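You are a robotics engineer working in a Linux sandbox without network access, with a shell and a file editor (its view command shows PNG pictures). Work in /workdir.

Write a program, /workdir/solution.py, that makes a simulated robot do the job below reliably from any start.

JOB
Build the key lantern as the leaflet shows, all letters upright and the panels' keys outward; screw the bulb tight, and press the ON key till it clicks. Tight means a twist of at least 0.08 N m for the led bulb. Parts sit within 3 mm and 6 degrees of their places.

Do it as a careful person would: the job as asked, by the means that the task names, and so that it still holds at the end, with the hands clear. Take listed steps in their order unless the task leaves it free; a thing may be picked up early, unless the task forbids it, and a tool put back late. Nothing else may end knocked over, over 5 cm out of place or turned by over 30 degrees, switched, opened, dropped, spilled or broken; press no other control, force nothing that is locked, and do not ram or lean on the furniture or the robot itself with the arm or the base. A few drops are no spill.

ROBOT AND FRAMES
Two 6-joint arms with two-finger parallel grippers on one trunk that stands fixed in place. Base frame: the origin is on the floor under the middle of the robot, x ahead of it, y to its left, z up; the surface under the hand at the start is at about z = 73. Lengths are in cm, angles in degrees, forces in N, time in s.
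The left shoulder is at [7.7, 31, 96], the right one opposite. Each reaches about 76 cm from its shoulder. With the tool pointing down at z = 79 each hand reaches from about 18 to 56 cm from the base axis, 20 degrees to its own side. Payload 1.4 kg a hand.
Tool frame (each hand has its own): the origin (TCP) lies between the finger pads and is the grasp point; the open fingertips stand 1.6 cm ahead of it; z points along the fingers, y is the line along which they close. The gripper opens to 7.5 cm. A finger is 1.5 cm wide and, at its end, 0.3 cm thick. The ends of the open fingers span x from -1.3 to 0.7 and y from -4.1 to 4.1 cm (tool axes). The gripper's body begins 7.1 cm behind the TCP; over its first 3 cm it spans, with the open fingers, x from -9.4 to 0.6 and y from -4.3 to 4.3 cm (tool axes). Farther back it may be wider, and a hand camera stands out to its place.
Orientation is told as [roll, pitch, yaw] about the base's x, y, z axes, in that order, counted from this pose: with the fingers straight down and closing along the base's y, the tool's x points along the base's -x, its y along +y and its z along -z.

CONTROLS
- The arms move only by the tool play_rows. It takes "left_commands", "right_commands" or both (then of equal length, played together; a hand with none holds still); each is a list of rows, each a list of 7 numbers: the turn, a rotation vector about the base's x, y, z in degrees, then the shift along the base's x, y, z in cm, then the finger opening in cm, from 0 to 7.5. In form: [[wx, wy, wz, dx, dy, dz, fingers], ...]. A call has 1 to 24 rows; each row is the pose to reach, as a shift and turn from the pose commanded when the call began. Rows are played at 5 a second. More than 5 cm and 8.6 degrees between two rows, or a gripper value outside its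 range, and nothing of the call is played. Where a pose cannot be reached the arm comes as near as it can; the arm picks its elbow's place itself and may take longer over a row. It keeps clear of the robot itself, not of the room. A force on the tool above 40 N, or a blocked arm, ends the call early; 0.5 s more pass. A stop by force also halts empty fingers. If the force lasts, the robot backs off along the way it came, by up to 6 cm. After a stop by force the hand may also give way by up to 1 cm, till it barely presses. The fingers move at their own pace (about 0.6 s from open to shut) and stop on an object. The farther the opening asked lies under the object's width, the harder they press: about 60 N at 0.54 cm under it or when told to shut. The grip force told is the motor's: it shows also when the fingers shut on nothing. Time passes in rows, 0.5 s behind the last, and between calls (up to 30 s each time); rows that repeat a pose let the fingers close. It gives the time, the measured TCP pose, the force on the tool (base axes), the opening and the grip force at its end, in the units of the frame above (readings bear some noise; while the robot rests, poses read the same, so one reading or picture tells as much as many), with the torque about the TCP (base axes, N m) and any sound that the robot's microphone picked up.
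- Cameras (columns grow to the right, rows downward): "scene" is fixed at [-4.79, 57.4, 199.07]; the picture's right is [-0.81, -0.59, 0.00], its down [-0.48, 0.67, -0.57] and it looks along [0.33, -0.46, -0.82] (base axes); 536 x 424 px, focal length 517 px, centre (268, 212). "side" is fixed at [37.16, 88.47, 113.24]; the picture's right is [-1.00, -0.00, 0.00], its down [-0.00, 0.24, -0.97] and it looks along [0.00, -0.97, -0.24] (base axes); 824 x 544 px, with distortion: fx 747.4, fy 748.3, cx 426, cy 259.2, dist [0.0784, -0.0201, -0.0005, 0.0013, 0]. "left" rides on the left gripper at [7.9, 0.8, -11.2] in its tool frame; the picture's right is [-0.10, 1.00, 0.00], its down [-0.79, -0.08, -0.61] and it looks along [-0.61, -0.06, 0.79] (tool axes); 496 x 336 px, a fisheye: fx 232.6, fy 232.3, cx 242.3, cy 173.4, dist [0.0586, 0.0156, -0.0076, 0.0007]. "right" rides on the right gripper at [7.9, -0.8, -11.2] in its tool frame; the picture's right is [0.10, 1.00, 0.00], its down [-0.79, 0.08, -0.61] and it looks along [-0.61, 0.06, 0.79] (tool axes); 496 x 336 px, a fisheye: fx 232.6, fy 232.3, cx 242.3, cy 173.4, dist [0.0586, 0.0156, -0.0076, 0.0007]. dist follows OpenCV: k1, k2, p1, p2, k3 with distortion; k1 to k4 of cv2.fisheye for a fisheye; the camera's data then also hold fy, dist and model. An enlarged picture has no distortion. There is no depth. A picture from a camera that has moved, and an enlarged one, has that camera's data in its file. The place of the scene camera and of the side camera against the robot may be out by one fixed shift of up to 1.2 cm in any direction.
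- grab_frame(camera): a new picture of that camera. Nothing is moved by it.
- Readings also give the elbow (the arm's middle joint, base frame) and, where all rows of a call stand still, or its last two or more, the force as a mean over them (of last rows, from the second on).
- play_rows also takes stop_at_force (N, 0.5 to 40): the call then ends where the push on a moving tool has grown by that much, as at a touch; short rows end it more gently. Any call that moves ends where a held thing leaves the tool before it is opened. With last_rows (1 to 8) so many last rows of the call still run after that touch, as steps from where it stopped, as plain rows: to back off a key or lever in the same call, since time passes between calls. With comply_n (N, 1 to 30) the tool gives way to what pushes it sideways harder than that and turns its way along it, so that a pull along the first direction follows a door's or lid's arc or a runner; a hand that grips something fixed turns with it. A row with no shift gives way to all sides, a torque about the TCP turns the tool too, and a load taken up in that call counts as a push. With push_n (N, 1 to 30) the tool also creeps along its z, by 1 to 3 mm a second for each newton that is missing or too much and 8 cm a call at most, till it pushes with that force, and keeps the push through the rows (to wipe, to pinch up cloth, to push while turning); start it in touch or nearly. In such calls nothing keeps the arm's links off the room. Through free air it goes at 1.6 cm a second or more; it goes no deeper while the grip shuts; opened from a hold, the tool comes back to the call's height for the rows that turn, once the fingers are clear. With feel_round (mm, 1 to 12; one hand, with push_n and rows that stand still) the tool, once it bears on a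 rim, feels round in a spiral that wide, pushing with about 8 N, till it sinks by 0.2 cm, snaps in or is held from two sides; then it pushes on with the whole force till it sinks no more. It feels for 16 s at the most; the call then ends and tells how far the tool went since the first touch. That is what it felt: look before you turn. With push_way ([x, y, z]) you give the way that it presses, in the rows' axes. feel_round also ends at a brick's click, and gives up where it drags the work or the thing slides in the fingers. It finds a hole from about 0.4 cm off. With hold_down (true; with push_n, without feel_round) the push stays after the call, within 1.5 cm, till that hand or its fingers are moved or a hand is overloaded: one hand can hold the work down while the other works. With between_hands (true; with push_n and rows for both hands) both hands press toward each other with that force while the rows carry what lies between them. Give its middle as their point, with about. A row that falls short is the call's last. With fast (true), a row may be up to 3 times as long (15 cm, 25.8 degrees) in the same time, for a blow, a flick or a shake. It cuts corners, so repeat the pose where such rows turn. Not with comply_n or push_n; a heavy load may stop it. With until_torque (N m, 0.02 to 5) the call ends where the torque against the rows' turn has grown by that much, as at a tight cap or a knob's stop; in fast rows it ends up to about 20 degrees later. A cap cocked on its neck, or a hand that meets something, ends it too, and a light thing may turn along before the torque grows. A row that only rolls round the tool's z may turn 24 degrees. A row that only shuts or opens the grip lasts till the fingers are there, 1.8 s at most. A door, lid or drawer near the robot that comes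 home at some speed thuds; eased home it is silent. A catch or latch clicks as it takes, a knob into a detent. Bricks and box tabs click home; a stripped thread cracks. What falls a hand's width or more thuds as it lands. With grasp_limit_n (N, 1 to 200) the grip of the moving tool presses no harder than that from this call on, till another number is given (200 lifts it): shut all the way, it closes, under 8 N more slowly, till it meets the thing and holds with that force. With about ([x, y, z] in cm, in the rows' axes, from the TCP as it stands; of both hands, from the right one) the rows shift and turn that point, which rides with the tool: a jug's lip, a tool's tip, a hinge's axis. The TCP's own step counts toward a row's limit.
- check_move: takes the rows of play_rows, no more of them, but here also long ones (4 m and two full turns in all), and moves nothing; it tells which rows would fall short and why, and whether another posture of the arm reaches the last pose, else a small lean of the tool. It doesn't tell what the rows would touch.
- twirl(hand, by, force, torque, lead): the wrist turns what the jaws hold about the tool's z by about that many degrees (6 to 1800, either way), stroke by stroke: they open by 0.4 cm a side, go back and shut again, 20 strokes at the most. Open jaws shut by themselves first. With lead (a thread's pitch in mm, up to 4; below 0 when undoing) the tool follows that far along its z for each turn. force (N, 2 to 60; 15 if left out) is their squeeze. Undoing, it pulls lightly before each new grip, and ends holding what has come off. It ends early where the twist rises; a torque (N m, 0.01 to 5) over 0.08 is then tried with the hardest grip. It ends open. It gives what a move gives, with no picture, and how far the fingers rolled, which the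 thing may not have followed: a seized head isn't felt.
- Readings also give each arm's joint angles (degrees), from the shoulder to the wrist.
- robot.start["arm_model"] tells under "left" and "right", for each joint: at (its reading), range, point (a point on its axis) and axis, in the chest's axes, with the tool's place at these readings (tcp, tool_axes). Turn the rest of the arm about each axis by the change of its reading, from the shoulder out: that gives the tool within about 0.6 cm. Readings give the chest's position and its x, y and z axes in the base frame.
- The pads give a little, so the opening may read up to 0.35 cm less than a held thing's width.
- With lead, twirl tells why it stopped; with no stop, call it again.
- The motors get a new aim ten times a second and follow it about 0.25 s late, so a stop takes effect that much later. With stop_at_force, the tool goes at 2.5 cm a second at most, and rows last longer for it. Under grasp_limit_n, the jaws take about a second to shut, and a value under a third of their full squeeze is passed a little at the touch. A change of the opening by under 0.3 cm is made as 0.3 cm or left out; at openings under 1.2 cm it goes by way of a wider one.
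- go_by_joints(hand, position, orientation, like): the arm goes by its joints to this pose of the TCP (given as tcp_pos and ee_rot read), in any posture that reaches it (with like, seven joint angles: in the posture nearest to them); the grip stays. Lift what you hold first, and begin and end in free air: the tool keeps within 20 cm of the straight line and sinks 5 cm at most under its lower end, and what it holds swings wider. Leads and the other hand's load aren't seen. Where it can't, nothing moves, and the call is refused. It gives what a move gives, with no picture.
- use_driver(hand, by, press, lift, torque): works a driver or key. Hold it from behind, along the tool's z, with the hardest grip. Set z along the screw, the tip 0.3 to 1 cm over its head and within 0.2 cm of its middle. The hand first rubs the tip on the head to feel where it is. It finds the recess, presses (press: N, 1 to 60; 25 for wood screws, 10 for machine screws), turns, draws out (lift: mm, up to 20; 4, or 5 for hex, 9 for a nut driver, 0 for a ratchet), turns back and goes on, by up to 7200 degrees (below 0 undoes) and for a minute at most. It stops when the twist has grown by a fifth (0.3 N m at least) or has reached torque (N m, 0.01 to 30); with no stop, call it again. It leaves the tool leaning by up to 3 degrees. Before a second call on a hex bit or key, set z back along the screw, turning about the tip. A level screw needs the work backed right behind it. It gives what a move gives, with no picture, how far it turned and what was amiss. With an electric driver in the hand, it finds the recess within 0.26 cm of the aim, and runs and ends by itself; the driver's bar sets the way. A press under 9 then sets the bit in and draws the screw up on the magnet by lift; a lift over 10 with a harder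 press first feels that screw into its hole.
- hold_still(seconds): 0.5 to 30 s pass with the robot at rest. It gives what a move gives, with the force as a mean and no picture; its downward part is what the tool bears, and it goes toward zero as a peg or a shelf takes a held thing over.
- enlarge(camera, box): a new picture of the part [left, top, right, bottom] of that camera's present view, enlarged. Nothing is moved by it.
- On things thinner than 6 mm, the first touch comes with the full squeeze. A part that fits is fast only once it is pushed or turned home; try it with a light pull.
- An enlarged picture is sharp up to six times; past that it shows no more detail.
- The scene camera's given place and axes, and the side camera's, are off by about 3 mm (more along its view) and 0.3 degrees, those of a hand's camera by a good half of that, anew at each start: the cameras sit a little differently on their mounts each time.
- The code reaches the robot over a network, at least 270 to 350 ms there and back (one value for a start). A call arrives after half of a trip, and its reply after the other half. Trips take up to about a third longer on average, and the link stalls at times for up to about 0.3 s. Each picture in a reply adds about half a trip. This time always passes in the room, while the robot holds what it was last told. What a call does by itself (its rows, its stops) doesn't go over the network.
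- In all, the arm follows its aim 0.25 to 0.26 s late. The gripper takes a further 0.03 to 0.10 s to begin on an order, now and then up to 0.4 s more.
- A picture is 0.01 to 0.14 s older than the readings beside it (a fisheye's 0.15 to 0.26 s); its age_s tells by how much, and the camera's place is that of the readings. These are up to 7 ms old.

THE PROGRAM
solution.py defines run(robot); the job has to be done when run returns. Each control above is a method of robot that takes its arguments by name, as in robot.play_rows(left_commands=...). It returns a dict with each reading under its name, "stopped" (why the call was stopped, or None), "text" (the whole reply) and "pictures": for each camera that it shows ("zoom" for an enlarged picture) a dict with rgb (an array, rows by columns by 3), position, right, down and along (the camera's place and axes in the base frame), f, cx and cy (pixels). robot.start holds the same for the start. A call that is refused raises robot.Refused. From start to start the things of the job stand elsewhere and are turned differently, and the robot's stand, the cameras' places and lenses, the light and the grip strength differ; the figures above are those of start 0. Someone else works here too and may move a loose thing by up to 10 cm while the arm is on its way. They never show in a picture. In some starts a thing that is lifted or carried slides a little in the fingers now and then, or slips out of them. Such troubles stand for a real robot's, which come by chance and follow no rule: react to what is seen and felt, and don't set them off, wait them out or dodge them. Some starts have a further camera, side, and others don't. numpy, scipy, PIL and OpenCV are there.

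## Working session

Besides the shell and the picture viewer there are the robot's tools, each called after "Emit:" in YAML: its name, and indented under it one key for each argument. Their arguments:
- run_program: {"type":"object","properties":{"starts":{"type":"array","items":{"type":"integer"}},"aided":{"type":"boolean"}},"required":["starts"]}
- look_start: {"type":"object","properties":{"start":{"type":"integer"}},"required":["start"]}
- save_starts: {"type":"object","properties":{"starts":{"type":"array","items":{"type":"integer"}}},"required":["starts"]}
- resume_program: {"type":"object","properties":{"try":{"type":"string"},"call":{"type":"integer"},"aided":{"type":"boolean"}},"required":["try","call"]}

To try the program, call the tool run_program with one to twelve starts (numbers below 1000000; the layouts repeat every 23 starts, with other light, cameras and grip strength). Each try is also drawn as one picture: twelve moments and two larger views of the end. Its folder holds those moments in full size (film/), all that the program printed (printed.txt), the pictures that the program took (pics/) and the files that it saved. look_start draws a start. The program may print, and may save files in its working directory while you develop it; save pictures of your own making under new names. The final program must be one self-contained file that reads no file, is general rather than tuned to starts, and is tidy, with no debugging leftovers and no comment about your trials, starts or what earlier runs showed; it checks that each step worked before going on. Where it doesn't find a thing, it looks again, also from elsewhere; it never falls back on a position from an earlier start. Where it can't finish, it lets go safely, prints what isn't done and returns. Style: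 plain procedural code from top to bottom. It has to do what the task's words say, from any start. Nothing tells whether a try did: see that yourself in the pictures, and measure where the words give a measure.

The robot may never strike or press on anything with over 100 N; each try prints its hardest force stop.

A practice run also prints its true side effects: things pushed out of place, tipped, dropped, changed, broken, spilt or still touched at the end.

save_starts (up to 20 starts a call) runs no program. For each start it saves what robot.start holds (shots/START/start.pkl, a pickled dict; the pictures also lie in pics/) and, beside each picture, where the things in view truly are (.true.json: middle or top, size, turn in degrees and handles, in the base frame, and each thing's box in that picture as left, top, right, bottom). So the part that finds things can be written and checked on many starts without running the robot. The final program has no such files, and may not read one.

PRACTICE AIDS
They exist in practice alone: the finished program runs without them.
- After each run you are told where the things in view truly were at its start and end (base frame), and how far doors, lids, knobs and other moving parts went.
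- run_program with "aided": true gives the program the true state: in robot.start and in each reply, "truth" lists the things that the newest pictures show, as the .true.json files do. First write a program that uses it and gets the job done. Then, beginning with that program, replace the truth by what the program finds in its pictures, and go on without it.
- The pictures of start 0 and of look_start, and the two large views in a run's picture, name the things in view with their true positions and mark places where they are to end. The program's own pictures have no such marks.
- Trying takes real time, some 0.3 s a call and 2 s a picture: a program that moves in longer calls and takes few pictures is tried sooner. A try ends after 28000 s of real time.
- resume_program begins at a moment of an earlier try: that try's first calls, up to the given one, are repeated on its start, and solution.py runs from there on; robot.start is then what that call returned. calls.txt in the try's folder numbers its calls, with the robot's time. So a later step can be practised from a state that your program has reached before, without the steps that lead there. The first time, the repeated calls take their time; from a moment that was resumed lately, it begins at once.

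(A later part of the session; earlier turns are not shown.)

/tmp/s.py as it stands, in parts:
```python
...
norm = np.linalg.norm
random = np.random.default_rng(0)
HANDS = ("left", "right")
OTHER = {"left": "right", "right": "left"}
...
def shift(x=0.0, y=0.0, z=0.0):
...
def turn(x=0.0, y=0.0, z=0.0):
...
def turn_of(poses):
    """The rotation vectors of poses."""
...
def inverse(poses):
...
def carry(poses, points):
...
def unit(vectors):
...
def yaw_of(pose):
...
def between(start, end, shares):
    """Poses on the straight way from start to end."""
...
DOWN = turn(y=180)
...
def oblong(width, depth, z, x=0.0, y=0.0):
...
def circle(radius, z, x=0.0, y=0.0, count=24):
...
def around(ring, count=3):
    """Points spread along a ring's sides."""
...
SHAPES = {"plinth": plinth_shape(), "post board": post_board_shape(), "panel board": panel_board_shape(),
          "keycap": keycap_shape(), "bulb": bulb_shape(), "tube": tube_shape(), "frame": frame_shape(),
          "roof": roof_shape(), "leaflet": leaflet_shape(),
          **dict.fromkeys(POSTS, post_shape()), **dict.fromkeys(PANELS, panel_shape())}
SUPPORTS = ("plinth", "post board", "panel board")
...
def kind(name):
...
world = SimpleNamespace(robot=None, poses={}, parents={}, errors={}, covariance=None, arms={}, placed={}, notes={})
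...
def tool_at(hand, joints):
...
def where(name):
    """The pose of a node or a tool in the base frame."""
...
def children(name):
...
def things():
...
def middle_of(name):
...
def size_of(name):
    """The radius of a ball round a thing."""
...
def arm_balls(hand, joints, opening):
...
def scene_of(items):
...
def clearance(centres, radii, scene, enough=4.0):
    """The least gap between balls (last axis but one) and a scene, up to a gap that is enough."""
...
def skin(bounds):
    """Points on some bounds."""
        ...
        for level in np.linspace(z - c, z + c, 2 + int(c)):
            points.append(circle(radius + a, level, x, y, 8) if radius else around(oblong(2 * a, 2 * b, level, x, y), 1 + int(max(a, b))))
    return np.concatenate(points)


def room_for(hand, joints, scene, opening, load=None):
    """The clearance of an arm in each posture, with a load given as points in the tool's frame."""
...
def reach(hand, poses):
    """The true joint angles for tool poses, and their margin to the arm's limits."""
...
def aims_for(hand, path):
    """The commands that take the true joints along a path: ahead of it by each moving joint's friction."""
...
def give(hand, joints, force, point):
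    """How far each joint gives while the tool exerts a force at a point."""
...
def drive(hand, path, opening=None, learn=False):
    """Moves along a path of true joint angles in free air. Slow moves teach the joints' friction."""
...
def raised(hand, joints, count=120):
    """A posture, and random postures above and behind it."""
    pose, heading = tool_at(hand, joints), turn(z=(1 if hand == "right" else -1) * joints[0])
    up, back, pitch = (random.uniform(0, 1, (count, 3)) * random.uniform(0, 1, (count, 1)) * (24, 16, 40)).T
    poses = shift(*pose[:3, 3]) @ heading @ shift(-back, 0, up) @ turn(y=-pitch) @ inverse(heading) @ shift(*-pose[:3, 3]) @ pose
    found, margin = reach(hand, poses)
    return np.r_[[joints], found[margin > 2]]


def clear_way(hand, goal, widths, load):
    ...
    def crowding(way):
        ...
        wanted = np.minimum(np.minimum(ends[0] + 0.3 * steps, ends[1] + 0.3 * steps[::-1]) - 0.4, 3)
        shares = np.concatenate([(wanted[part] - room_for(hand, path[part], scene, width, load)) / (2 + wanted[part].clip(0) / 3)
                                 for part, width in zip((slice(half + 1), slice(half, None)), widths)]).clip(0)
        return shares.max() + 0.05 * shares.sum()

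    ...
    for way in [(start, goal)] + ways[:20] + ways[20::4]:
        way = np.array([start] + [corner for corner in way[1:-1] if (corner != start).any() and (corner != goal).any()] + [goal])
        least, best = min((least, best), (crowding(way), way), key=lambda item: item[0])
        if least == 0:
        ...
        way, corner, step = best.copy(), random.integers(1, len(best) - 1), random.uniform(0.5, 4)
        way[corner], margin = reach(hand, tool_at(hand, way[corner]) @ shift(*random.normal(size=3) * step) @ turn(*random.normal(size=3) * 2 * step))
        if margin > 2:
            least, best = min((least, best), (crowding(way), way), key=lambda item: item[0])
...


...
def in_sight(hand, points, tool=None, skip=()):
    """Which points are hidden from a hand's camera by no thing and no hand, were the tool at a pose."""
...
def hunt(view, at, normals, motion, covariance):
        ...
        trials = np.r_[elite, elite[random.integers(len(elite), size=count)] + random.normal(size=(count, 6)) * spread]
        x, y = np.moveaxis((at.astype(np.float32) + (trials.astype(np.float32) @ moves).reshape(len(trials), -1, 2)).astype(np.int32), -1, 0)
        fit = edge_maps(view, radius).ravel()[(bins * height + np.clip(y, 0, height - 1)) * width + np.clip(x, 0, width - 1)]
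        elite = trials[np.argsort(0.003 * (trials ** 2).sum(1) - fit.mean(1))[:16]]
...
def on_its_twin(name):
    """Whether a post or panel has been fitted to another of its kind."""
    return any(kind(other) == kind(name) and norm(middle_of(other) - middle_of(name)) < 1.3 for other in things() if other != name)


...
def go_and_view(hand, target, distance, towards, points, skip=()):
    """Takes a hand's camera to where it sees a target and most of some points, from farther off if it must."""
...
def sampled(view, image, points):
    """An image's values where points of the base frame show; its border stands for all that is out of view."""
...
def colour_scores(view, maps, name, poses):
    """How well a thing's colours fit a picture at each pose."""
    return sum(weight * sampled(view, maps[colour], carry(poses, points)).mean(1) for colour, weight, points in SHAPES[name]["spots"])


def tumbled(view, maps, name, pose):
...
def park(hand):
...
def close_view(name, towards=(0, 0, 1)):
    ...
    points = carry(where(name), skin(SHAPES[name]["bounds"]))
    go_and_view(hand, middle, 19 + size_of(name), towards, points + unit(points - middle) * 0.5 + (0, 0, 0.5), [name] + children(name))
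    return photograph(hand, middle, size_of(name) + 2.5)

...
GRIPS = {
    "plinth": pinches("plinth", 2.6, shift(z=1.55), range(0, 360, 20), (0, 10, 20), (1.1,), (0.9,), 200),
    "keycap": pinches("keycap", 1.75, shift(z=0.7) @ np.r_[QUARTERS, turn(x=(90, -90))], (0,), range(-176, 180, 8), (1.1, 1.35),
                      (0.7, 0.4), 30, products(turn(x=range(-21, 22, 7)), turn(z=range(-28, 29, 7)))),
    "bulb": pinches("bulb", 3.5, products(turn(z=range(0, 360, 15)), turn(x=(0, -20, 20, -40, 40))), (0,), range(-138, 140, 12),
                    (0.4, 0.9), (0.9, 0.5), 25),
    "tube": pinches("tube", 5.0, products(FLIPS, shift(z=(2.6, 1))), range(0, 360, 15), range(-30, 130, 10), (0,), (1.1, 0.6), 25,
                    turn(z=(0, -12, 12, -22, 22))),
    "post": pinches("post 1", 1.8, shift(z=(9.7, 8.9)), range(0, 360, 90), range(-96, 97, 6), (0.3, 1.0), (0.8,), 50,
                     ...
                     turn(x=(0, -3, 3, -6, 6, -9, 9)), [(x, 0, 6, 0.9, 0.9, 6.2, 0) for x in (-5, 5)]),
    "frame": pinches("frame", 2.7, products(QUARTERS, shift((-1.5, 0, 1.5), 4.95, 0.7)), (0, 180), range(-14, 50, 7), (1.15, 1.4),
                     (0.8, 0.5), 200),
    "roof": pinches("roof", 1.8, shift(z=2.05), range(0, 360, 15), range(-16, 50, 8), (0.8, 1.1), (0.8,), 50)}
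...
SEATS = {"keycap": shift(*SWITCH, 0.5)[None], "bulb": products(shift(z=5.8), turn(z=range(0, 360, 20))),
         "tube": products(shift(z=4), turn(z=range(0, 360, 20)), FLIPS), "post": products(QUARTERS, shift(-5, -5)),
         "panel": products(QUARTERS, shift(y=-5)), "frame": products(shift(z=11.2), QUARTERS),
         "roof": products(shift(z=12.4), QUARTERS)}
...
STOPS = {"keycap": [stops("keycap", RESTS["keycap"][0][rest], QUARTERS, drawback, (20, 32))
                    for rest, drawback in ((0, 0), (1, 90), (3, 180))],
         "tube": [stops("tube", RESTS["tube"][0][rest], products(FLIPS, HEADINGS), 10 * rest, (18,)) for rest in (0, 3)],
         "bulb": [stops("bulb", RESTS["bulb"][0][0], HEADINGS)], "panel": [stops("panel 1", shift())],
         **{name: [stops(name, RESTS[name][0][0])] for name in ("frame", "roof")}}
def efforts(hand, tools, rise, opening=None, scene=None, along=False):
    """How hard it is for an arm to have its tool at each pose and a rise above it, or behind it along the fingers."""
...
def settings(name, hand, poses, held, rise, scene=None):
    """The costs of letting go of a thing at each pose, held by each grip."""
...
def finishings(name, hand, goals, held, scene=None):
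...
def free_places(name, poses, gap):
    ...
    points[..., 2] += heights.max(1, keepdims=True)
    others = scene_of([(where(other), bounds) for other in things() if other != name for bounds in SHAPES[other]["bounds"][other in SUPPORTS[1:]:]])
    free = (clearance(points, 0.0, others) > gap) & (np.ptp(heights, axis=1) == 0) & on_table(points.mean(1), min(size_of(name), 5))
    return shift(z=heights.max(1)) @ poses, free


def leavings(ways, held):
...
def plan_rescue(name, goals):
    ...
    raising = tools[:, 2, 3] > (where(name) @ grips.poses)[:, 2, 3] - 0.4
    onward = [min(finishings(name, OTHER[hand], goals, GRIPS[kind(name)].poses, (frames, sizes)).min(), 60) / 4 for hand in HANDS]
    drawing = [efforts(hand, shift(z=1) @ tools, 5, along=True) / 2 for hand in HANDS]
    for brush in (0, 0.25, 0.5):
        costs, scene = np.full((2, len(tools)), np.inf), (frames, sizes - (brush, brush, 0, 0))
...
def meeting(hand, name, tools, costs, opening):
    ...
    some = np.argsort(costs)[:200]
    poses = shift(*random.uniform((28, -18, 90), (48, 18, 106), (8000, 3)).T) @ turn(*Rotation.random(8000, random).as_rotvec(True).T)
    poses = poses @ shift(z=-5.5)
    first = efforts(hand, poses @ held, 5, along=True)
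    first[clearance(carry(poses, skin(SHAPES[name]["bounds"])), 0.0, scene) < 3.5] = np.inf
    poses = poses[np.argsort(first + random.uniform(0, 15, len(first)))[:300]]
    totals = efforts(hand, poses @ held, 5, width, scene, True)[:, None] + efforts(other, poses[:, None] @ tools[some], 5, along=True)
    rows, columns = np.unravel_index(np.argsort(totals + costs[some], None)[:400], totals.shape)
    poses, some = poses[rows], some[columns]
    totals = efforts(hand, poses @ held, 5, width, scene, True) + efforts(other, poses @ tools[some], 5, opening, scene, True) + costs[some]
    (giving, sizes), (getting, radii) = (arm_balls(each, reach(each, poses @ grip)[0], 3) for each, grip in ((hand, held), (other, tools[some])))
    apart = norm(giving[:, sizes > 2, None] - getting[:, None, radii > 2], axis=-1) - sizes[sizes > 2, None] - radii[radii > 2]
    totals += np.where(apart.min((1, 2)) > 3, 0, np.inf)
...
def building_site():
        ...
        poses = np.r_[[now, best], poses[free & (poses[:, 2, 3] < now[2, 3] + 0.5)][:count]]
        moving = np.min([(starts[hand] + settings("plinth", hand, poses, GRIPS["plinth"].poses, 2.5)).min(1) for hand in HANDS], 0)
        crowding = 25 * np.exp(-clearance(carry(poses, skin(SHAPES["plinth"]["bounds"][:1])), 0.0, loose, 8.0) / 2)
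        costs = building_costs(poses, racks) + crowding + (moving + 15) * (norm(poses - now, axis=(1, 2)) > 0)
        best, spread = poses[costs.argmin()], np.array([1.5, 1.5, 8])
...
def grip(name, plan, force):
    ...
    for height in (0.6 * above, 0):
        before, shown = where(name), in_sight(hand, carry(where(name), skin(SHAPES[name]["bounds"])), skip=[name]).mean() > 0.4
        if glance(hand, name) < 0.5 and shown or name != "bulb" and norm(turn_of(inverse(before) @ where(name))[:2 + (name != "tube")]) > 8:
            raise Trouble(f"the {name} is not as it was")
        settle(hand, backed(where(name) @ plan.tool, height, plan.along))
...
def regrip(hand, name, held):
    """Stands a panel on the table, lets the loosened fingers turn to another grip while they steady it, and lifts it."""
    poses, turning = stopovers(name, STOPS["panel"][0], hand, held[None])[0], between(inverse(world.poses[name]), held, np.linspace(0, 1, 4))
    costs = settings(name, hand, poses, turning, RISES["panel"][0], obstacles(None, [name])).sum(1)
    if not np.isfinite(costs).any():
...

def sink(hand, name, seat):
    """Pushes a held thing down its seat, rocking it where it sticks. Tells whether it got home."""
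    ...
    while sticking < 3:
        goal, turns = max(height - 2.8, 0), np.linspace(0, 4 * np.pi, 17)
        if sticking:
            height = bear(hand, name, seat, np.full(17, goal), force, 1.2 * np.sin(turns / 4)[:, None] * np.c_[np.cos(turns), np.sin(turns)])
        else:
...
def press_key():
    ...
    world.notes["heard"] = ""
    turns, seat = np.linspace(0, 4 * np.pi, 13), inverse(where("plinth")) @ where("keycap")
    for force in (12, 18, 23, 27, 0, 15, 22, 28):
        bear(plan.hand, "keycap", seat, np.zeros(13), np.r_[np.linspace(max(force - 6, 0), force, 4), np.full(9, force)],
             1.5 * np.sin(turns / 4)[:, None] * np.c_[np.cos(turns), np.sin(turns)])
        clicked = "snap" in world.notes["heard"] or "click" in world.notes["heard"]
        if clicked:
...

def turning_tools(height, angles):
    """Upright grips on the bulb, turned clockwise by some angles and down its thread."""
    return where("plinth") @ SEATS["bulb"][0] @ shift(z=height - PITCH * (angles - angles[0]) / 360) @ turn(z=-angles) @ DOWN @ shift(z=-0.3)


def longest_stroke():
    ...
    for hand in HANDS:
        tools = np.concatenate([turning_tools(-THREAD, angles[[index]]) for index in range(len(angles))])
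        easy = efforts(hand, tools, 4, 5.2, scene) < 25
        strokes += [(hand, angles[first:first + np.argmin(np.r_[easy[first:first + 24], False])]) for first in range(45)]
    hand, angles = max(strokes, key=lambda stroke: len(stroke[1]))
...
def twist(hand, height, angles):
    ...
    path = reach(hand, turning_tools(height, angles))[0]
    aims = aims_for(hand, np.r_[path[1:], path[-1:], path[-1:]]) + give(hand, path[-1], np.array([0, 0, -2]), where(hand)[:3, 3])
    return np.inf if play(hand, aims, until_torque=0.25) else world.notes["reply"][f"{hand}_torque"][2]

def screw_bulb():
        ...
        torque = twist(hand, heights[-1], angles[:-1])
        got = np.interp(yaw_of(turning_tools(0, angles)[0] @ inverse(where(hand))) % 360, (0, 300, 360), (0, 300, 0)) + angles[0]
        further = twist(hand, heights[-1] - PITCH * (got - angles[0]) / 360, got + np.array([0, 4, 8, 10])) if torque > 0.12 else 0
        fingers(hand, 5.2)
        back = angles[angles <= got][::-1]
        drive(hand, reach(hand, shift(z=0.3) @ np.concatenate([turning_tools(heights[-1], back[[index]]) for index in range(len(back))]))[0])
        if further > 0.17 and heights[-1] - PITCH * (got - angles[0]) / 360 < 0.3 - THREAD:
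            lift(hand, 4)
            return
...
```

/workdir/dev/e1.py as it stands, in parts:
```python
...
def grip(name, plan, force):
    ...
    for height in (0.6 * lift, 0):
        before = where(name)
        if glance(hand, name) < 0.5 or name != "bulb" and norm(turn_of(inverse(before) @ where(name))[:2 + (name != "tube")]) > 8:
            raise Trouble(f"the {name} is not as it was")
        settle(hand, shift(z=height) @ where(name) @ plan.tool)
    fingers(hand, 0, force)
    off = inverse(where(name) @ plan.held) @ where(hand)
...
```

```bash
cd /workdir; cp -r src /tmp/src_045; cat > /tmp/e.py <<'EOF'
from sub import sub,put
sub('50','''            points.append(circle(radius + a, level, x, y, 8) if radius else around(oblong(2 * a, 2 * b, level, x, y), 1 + int(max(a, b))))
''','''            if radius:
                points.append(circle(radius + a, level, x, y, 8))
            else:
                points.append(around(oblong(2 * a, 2 * b, level, x, y), 1 + int(max(a, b))))
''')
sub('50','''    pose, heading = tool_at(hand, joints), turn(z=(1 if hand == "right" else -1) * joints[0])
''','''    pose = tool_at(hand, joints)
    outward = shift(*pose[:3, 3]) @ turn(z=(1 if hand == "right" else -1) * joints[0])
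''')
sub('50','''    poses = shift(*pose[:3, 3]) @ heading @ shift(-back, 0, up) @ turn(y=-pitch) @ inverse(heading) @ shift(*-pose[:3, 3]) @ pose
    found, margin = reach(hand, poses)
''','''    found, margin = reach(hand, outward @ shift(-back, 0, up) @ turn(y=-pitch) @ inverse(outward) @ pose)
''')
sub('50','''        shares = np.concatenate([(wanted[part] - room_for(hand, path[part], scene, width, load)) / (2 + wanted[part].clip(0) / 3)
                                 for part, width in zip((slice(half + 1), slice(half, None)), widths)]).clip(0)
''','''        shares = [(wanted[part] - room_for(hand, path[part], scene, width, load)) / (2 + wanted[part].clip(0) / 3)
                  for part, width in zip((slice(half + 1), slice(half, None)), widths)]
        shares = np.concatenate(shares).clip(0)
''')
sub('50','''        way = np.array([start] + [corner for corner in way[1:-1] if (corner != start).any() and (corner != goal).any()] + [goal])
''','''        corners = [corner for corner in way[1:-1] if (corner != start).any() and (corner != goal).any()]
        way = np.array([start, *corners, goal])
''')
sub('50','''        way[corner], margin = reach(hand, tool_at(hand, way[corner]) @ shift(*random.normal(size=3) * step) @ turn(*random.normal(size=3) * 2 * step))
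''','''        nudge = shift(*random.normal(size=3) * step) @ turn(*random.normal(size=3) * 2 * step)
        way[corner], margin = reach(hand, tool_at(hand, way[corner]) @ nudge)
''')
sub('60','''        x, y = np.moveaxis((at.astype(np.float32) + (trials.astype(np.float32) @ moves).reshape(len(trials), -1, 2)).astype(np.int32), -1, 0)
''','''        pixels = at.astype(np.float32) + (trials.astype(np.float32) @ moves).reshape(len(trials), -1, 2)
        x, y = np.moveaxis(pixels.astype(np.int32), -1, 0)
''')
sub('60','''    return any(kind(other) == kind(name) and norm(middle_of(other) - middle_of(name)) < 1.3 for other in things() if other != name)
''','''    twins = [other for other in things() if other != name and kind(other) == kind(name)]
    return any(norm(middle_of(twin) - middle_of(name)) < 1.3 for twin in twins)
''')
sub('70','''    return sum(weight * sampled(view, maps[colour], carry(poses, points)).mean(1) for colour, weight, points in SHAPES[name]["spots"])
''','''    return sum(weight * sampled(view, maps[colour], carry(poses, points)).mean(1)
               for colour, weight, points in SHAPES[name]["spots"])
''')
sub('70','''    go_and_view(hand, middle, 19 + size_of(name), towards, points + unit(points - middle) * 0.5 + (0, 0, 0.5), [name] + children(name))
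''','''    points += unit(points - middle) * 0.5 + (0, 0, 0.5)
    go_and_view(hand, middle, 19 + size_of(name), towards, points, [name] + children(name))
''')
sub('80','''range(0, 360, 15), range(-30, 130, 10), (0,), (1.1, 0.6), 25,
                    turn(z=(0, -12, 12, -22, 22))),''','''range(0, 360, 15), range(-30, 130, 10), (0,),
                    (1.1, 0.6), 25, turn(z=(0, -12, 12, -22, 22))),''')
sub('80','''(0, 180), range(-14, 50, 7), (1.15, 1.4),
                     (0.8, 0.5), 200),''','''(0, 180), range(-14, 50, 7),
                     (1.15, 1.4), (0.8, 0.5), 200),''')
sub('80','''    others = scene_of([(where(other), bounds) for other in things() if other != name for bounds in SHAPES[other]["bounds"][other in SUPPORTS[1:]:]])
    free = (clearance(points, 0.0, others) > gap) & (np.ptp(heights, axis=1) == 0) & on_table(points.mean(1), min(size_of(name), 5))
    return shift(z=heights.max(1)) @ poses, free
''','''    others = scene_of([(where(other), bounds) for other in things() if other != name
                       for bounds in SHAPES[other]["bounds"][other in SUPPORTS[1:]:]])
    level = (np.ptp(heights, axis=1) == 0) & on_table(points.mean(1), min(size_of(name), 5))
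    return shift(z=heights.max(1)) @ poses, level & (clearance(points, 0.0, others) > gap)
''')
sub('80','''    onward = [min(finishings(name, OTHER[hand], goals, GRIPS[kind(name)].poses, (frames, sizes)).min(), 60) / 4 for hand in HANDS]
''','''    onward = [min(finishings(name, OTHER[hand], goals, GRIPS[kind(name)].poses, (frames, sizes)).min(), 60) / 4
              for hand in HANDS]
''')
sub('80','''    poses = shift(*random.uniform((28, -18, 90), (48, 18, 106), (8000, 3)).T) @ turn(*Rotation.random(8000, random).as_rotvec(True).T)
    poses = poses @ shift(z=-5.5)
''','''    places = shift(*random.uniform((28, -18, 90), (48, 18, 106), (8000, 3)).T)
    poses = places @ turn(*Rotation.random(8000, random).as_rotvec(True).T) @ shift(z=-5.5)
''')
sub('80','''    totals = efforts(hand, poses @ held, 5, width, scene, True)[:, None] + efforts(other, poses[:, None] @ tools[some], 5, along=True)
    rows, columns = np.unravel_index(np.argsort(totals + costs[some], None)[:400], totals.shape)
    poses, some = poses[rows], some[columns]
    totals = efforts(hand, poses @ held, 5, width, scene, True) + efforts(other, poses @ tools[some], 5, opening, scene, True) + costs[some]
    (giving, sizes), (getting, radii) = (arm_balls(each, reach(each, poses @ grip)[0], 3) for each, grip in ((hand, held), (other, tools[some])))
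''','''    holding = efforts(hand, poses @ held, 5, width, scene, True)
    totals = holding[:, None] + efforts(other, poses[:, None] @ tools[some], 5, along=True) + costs[some]
    rows, columns = np.unravel_index(np.argsort(totals, None)[:400], totals.shape)
    poses, some = poses[rows], some[columns]
    totals = holding[rows] + efforts(other, poses @ tools[some], 5, opening, scene, True) + costs[some]
    giving, sizes = arm_balls(hand, reach(hand, poses @ held)[0], 3)
    getting, radii = arm_balls(other, reach(other, poses @ tools[some])[0], 3)
''')
sub('80','''        moving = np.min([(starts[hand] + settings("plinth", hand, poses, GRIPS["plinth"].poses, 2.5)).min(1) for hand in HANDS], 0)
''','''        moving = [starts[hand] + settings("plinth", hand, poses, GRIPS["plinth"].poses, 2.5) for hand in HANDS]
''')
sub('80','crowding + (moving + 15) * (norm','crowding + (np.min(moving, (0, 2)) + 15) * (norm')
sub('90','''        before, shown = where(name), in_sight(hand, carry(where(name), skin(SHAPES[name]["bounds"])), skip=[name]).mean() > 0.4
        if glance(hand, name) < 0.5 and shown or name != "bulb" and norm(turn_of(inverse(before) @ where(name))[:2 + (name != "tube")]) > 8:
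''','''        before = where(name)
        shown = in_sight(hand, carry(before, skin(SHAPES[name]["bounds"])), skip=[name]).mean() > 0.4
        gone = glance(hand, name) < 0.5 and shown
        if gone or name != "bulb" and norm(turn_of(inverse(before) @ where(name))[:2 + (name != "tube")]) > 8:
''')
sub('90','''    poses, turning = stopovers(name, STOPS["panel"][0], hand, held[None])[0], between(inverse(world.poses[name]), held, np.linspace(0, 1, 4))
''','''    poses = stopovers(name, STOPS["panel"][0], hand, held[None])[0]
    turning = between(inverse(world.poses[name]), held, np.linspace(0, 1, 4))
''')
sub('90','''def sink(hand''','''def rocking(force, count):
    """Level forces that circle twice, growing and fading."""
    turns = np.linspace(0, 4 * np.pi, count)
    return force * np.sin(turns / 4)[:, None] * np.c_[np.cos(turns), np.sin(turns)]


def sink(hand''')
sub('90','''        goal, turns = max(height - 2.8, 0), np.linspace(0, 4 * np.pi, 17)
''','''        goal = max(height - 2.8, 0)
''')
sub('90','force, 1.2 * np.sin(turns / 4)[:, None] * np.c_[np.cos(turns), np.sin(turns)])','force, rocking(1.2, 17))')
sub('90','''    turns, seat = np.linspace(0, 4 * np.pi, 13), inverse(where("plinth")) @ where("keycap")
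''','''    seat = inverse(where("plinth")) @ where("keycap")
''')
sub('90','''        bear(plan.hand, "keycap", seat, np.zeros(13), np.r_[np.linspace(max(force - 6, 0), force, 4), np.full(9, force)],
             1.5 * np.sin(turns / 4)[:, None] * np.c_[np.cos(turns), np.sin(turns)])
''','''        forces = np.r_[np.linspace(max(force - 6, 0), force, 4), np.full(9, force)]
        bear(plan.hand, "keycap", seat, np.zeros(13), forces, rocking(1.5, 13))
''')
sub('90','''def turning_tools(height, angles):
    """Upright grips on the bulb, turned clockwise by some angles and down its thread."""
    return where("plinth") @ SEATS["bulb"][0] @ shift(z=height - PITCH * (angles - angles[0]) / 360) @ turn(z=-angles) @ DOWN @ shift(z=-0.3)
''','''def turning_tools(height, angles, pitch=PITCH):
    """Upright grips on the bulb, turned clockwise by some angles and down its thread."""
    heights = height - pitch * (angles - angles[0]) / 360
    return where("plinth") @ SEATS["bulb"][0] @ shift(z=heights) @ turn(z=-angles) @ DOWN @ shift(z=-0.3)
''')
sub('90','''        tools = np.concatenate([turning_tools(-THREAD, angles[[index]]) for index in range(len(angles))])
        easy = efforts(hand, tools, 4, 5.2, scene) < 25
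''','''        easy = efforts(hand, turning_tools(-THREAD, angles, 0), 4, 5.2, scene) < 25
''')
sub('90','''    aims = aims_for(hand, np.r_[path[1:], path[-1:], path[-1:]]) + give(hand, path[-1], np.array([0, 0, -2]), where(hand)[:3, 3])
''','''    push = give(hand, path[-1], np.array([0, 0, -2]), where(hand)[:3, 3])
    aims = aims_for(hand, np.r_[path[1:], path[-1:], path[-1:]]) + push
''')
sub('90','''        got = np.interp(yaw_of(turning_tools(0, angles)[0] @ inverse(where(hand))) % 360, (0, 300, 360), (0, 300, 0)) + angles[0]
        further = twist(hand, heights[-1] - PITCH * (got - angles[0]) / 360, got + np.array([0, 4, 8, 10])) if torque > 0.12 else 0
''','''        turned = np.interp(yaw_of(turning_tools(0, angles)[0] @ inverse(where(hand))) % 360, (0, 300, 360), (0, 300, 0))
        got, height = angles[0] + turned, heights[-1] - PITCH * turned / 360
        further = twist(hand, height, got + np.array([0, 4, 8, 10])) if torque > 0.12 else 0
''')
sub('90','''        back = angles[angles <= got][::-1]
        drive(hand, reach(hand, shift(z=0.3) @ np.concatenate([turning_tools(heights[-1], back[[index]]) for index in range(len(back))]))[0])
        if further > 0.17 and heights[-1] - PITCH * (got - angles[0]) / 360 < 0.3 - THREAD:
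''','''        drive(hand, reach(hand, shift(z=0.3) @ turning_tools(heights[-1], angles[angles <= got][::-1], 0))[0])
        if further > 0.17 and height < 0.3 - THREAD:
''')
EOF
cd dev; PYTHONPATH=. python3 /tmp/e.py; cd ..; python3 dev/build.py /tmp/s.py; awk 'length>128 {print FILENAME":"FNR": "$0}' /tmp/s.py; diff -r /tmp/src_045 src | head -300 | grep -c .; sed -n '/^def screw_bulb/,$p' src/90_skills.py; cat dev/main.py
```

```text
undefined set() lines 2470 long 0
184
def screw_bulb():
    """Screws the bulb down stroke by stroke, until it is low and resists a further turn."""
    hand, angles = longest_stroke()
    go_to(hand, turning_tools(3.5, angles)[0], 5.2)
    heights = []
    for _ in range(2500 // (angles[-1] - angles[0])):
        loosen("plinth", (0, 0, 1), (0.1, 0.1, 0))
        loosen("bulb", 0.2, (0.03, 0.03, 0.15))
        if glance(hand, "bulb") < 0.5 or seat_of("bulb", SEATS["bulb"]) is None:
            raise Trouble("the bulb is not in its socket")
        heights.append(misfit("bulb", SEATS["bulb"][0])[2, 3])
        if len(heights) * (angles[-1] - angles[0]) > 900 and heights[-1] > -0.15:
            break
        settle(hand, turning_tools(heights[-1], angles)[0])
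        fingers(hand, 0, 16)
        if not gripping(hand, "bulb"):
            break
        torque = twist(hand, heights[-1], angles[:-1])
        turned = np.interp(yaw_of(turning_tools(0, angles)[0] @ inverse(where(hand))) % 360, (0, 300, 360), (0, 300, 0))
        got, height = angles[0] + turned, heights[-1] - PITCH * turned / 360
        further = twist(hand, height, got + np.array([0, 4, 8, 10])) if torque > 0.12 else 0
        report("stroke", "bulb", None, [heights[-1], got - angles[0], torque, further])
        fingers(hand, 5.2)
        drive(hand, reach(hand, shift(z=0.3) @ turning_tools(heights[-1], angles[angles <= got][::-1], 0))[0])
        if further > 0.17 and height < 0.3 - THREAD:
            lift(hand, 4)
            return
    fingers(hand, 5.2)
    lift(hand, 4)
    raise Trouble("the bulb is not tight")
import sys,os; sys.path.insert(0,'/workdir/dev')
import lib
from lib import *
import traceback
START=int(os.getcwd().split('start')[1].split('_')[0])
RNG=np.random.default_rng(START)
def hooks(todo):
    """things in todo slip out once, somewhere on their way to the plinth"""
    old_insert,old_drive=lib.insert,lib.drive; armed=[]
    def insert2(hand,name,seat):
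        if name in todo: todo.remove(name); armed.append(name)
        old_insert(hand,name,seat)
    def drive2(hand,path,opening=None,learn=False):
        if armed and armed[0] in children(hand):
            name=armed.pop(); k=int(RNG.integers(2,max(len(path)-2,3))); old_drive(hand,path[:k]); w=world.arms[hand].width
            report('INJECT',name,None,[float(k),len(path),*middle_of(name)])
            play(hand,[world.arms[hand].aim]*4,w+(2.0 if name in PANELS else 1.0)); play(hand,[world.arms[hand].aim]*4,0)
            raise Trouble('INJECTED drop')
        old_drive(hand,path,opening,learn)
    lib.insert,lib.drive=insert2,drive2
def record(name,seen):
    hand=world.parents[name]; under=middle_of(name); forget(name)
    report('fall0',name,photograph(hand),under)
    truth=world.robot.hold_still(seconds=0.5).get('truth') or world.notes['reply']['truth']
    c=[t for t in truth if kind(name)+'|' in t['name']+'|' and all(norm(np.subtract(t['centre'],q))>1.2 for q in seen+[mid(n) for n in things() if n!='leaflet'])]
    if not c: report('nofall',name); return
    t=min(c,key=lambda t:norm(np.subtract(t['centre'],under)[:2])); p=np.array(t['centre']); seen.append(p); report('truth',name,None,t)
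    for towards in ((-0.35,-0.25,1),(-0.2,0.45,1)):
        h=nearer_hand(p); park(OTHER[h]); go_and_view(h,p,26,towards,p[None]+square(3,1.5))
        v=photograph(h); review(v); report('fallwide',name,v,t); report('fallzoom',name,photograph(h,p,9.7),t)
def falls():
    fill_racks(); persist(survey,'plinth'); persist(place_plinth,'plinth'); persist(install,'tube',SEATS['tube']); seen=[]
    for names in (POSTS,PANELS):
        order=least_pairing(direct_costs(names,where('plinth')[None])[0],seats_allowed(names))[0]
        for row,name in enumerate(names):
            try: install(name,SEATS[kind(name)][[order[row]]])
            except Trouble as e:
                if 'INJECT' in str(e): record(name,seen)
                else: report('TROUBLE',name,None,str(e)); return
def run(robot):
    todo={' '.join(l.split()[1:]) for l in open('/workdir/drops.txt') if l.split()[:1]==[str(START)]}
    if START//1000==5: todo={*POSTS[2:],*PANELS}
    hooks(todo)
    if START//1000==6:
        old=lib.install
        def install2(name,seats):
            if name!='keycap': raise SystemError('enough')
            old(name,seats)
        lib.install=install2
    resumed=begin(robot); t=time.process_time()
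    try:
        if START//1000==5 and not resumed: falls()
        elif not resumed: build()
        else:
            if not os.path.exists('/workdir/site'): world.notes.setdefault('site',where('plinth'))
            assemble()
    except Trouble as e: print(e)
    except SystemError: pass
    except Exception: print(traceback.format_exc()[-400:])
    try:
        for h in HANDS: park(h)
    except Exception: print('no park')
    print('cpu',round(time.process_time()-t),'placed',len(world.placed))
```

```bash
cd /workdir; grep -l -E "Error|Traceback" runs/0[34]*/printed.txt | head -20; echo; for f in $(grep -l -E "Error|Traceback" runs/0[34]*/printed.txt); do echo $f; tail -4 $f | cut -c1-200; done; grep -h "out of reach" runs/04*/log.txt | cut -c1-160 | head -20; grep -h TROUBLE runs/04[0-5]*/log.txt | sed 's/.*TROUBLE//' | sed 's/[0-9]//g' | cut -c1-90 | sort | uniq -c | sort -rn | head -40
```

```text
201 c349 t=682 TROUBLE post 1 the right arm was stopped: out of reach
213 c372 t=729 TROUBLE post 1 the right arm was stopped: out of reach
     14  panel  cannot find the panel 
     14  keycap the keycap is not as it was
     12  panel  INJECTED drop
     11  post  no hand can get at the post 
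     10  panel  the hands cannot meet at the panel 
      9  post  INJECTED drop
      9  panel  no hand can get at the panel 
      8  panel  no way to bring the panel  to its place
      5  post  cannot find the post 
      4  post  the post  is not as it was
      4  panel  the left arm was stopped: stopped in row  (left hand): the held thing left the too
      4  keycap the post board has been moved
      3  keycap no way to bring the keycap to its place
      2  post  the right arm was stopped: out of reach
      2  post  cannot find the post board
      2  plinth the right arm was stopped: stopped in row  (right hand): the held thing left the t
      2  plinth the plinth is not as it was
      2  panel  the panel  is not as it was
      2  panel  the fingers missed the panel 
      2  keycap the roof has been moved
      2  keycap the frame has been moved
      2  keycap no clear way for the right arm
      1  tube the tube is not as it was
      1  tube INJECTED drop
      1  roof the right arm was stopped: stopped in row  (right hand): the held thing left the too
      1  roof INJECTED drop
      1  post  the right arm was stopped: stopped in row  (right hand): the held thing left the to
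      1  post  cannot make out how the post board lies
      1  panel  the right arm was stopped: stopped in row  (right hand): the held thing left the t
      1  panel  the right arm was stopped: stopped in row  (right hand): the arm was blocked; the 
      1  keycap the right hand does not get to the keycap
      1  keycap the right arm cannot reach
      1  keycap the fingers missed the keycap
      1  keycap the ON key has not clicked
      1  frame INJECTED drop
      1  bulb the right arm was stopped: stopped in row  (right hand): the held thing left the too
      1  bulb the plinth is not as it was
      1  bulb the left arm was stopped: stopped in row  (left hand): the held thing left the tool;
      1  bulb the left arm cannot reach
```

```bash
cd /workdir; cat > /tmp/e.py <<'EOF'
from sub import sub,put
put('95','run','''
def withdraw(hand):
    """Sets down what a hand still holds, and takes the hand out of the way."""
    for tries_left in (2, 1, 0):
        try:
            for name in children(hand):
                if gripping(hand, name):
                    put_back(hand, name)
            return park(hand)
        except Trouble as trouble:
            if not tries_left:
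                print(f"The {hand} hand is not clear: {trouble}.")


def run(robot):
    wake_up(robot)
    try:
        build()
        print("The lantern is built, the bulb is tight and the ON key has clicked.")
    except Trouble as trouble:
        missing = [name for name in (*LOOSE, *POSTS, *PANELS) if name not in world.placed]
        print(f"Stopped: {trouble}. Not done: {', '.join(missing)}.")
    for hand in HANDS:
        withdraw(hand)
''')
sub('50','''        stopped = take_readings(world.robot.play_rows(**{f"{hand}_commands": rows.tolist()}, **options))
''','''        try:
            stopped = take_readings(world.robot.play_rows(**{f"{hand}_commands": rows.tolist()}, **options))
        except world.robot.Refused as refusal:
            stopped = str(refusal) or "refused"
''')
EOF
grep -n "play_rows" -B3 -A8 src/50_motion.py; cd dev; PYTHONPATH=. python3 /tmp/e.py; cd ..; python3 dev/build.py; tail -60 solution.py; cp -r src /tmp/src_046; cp solution.py /tmp/solution_046.py
```

```text
148-    for first in range(1, len(path), 24):
149-        start, poses = forward(hand, arm.aim), forward(hand, path[first:first + 24])
150-        rows = np.c_[turn_of(poses @ inverse(start)), poses[:, :3, 3] - start[:3, 3], np.full(len(poses), arm.opening)]
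151:        stopped = take_readings(world.robot.play_rows(**{f"{hand}_commands": rows.tolist()}, **options))
152-        arm.aim = path[first:first + 24][-1]
153-        if stopped:
154-            take_charge()
155-            return stopped
156-    return None
157-
158-
159-def aims_for(hand, path):
undefined set() lines 2481 long 0
            clear_off(name)
        hand = move(name, seats)
        if world.parents[name] == "plinth" and (glance(hand, name) < 0.5 or seat_of(name, seats) is None):
            examine(name)
    raise Trouble(f"the {name} does not stay in its place")


def survey(_):
    """Finds all things, and looks closely how each lies."""
    find([*STANDING, *LOOSE])
    for name in ("plinth", *LOOSE):
        examine(name)
    read_posts()
    read_panels()


def build():
    fill_racks()
    persist(survey, "plinth")
    assemble()


def assemble():
    for names in (["keycap"], ["bulb"], ["tube"], POSTS, PANELS, ["frame"], ["roof"]):
        if "bulb" not in world.placed:
            persist(place_plinth, "plinth")
        seats = SEATS[kind(names[0])]
        if len(names) > 1:
            allowed = seats_allowed(names)
            for row, name in enumerate(names):
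                allowed[row] &= [name not in world.placed or np.allclose(seat, world.placed[name]) for seat in seats]
            order = least_pairing(direct_costs(names, where("plinth")[None])[0], allowed)[0]
        for row, name in enumerate(names):
            if name not in world.placed:
                persist(install, name, seats[[order[row]]] if len(names) > 1 else seats)


def withdraw(hand):
    """Sets down what a hand still holds, and takes the hand out of the way."""
    for tries_left in (2, 1, 0):
        try:
            for name in children(hand):
                if gripping(hand, name):
                    put_back(hand, name)
            return park(hand)
        except Trouble as trouble:
            if not tries_left:
                print(f"The {hand} hand is not clear: {trouble}.")


def run(robot):
    wake_up(robot)
    try:
        build()
        print("The lantern is built, the bulb is tight and the ON key has clicked.")
    except Trouble as trouble:
        missing = [name for name in (*LOOSE, *POSTS, *PANELS) if name not in world.placed]
        print(f"Stopped: {trouble}. Not done: {', '.join(missing)}.")
    for hand in HANDS:
        withdraw(hand)
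```

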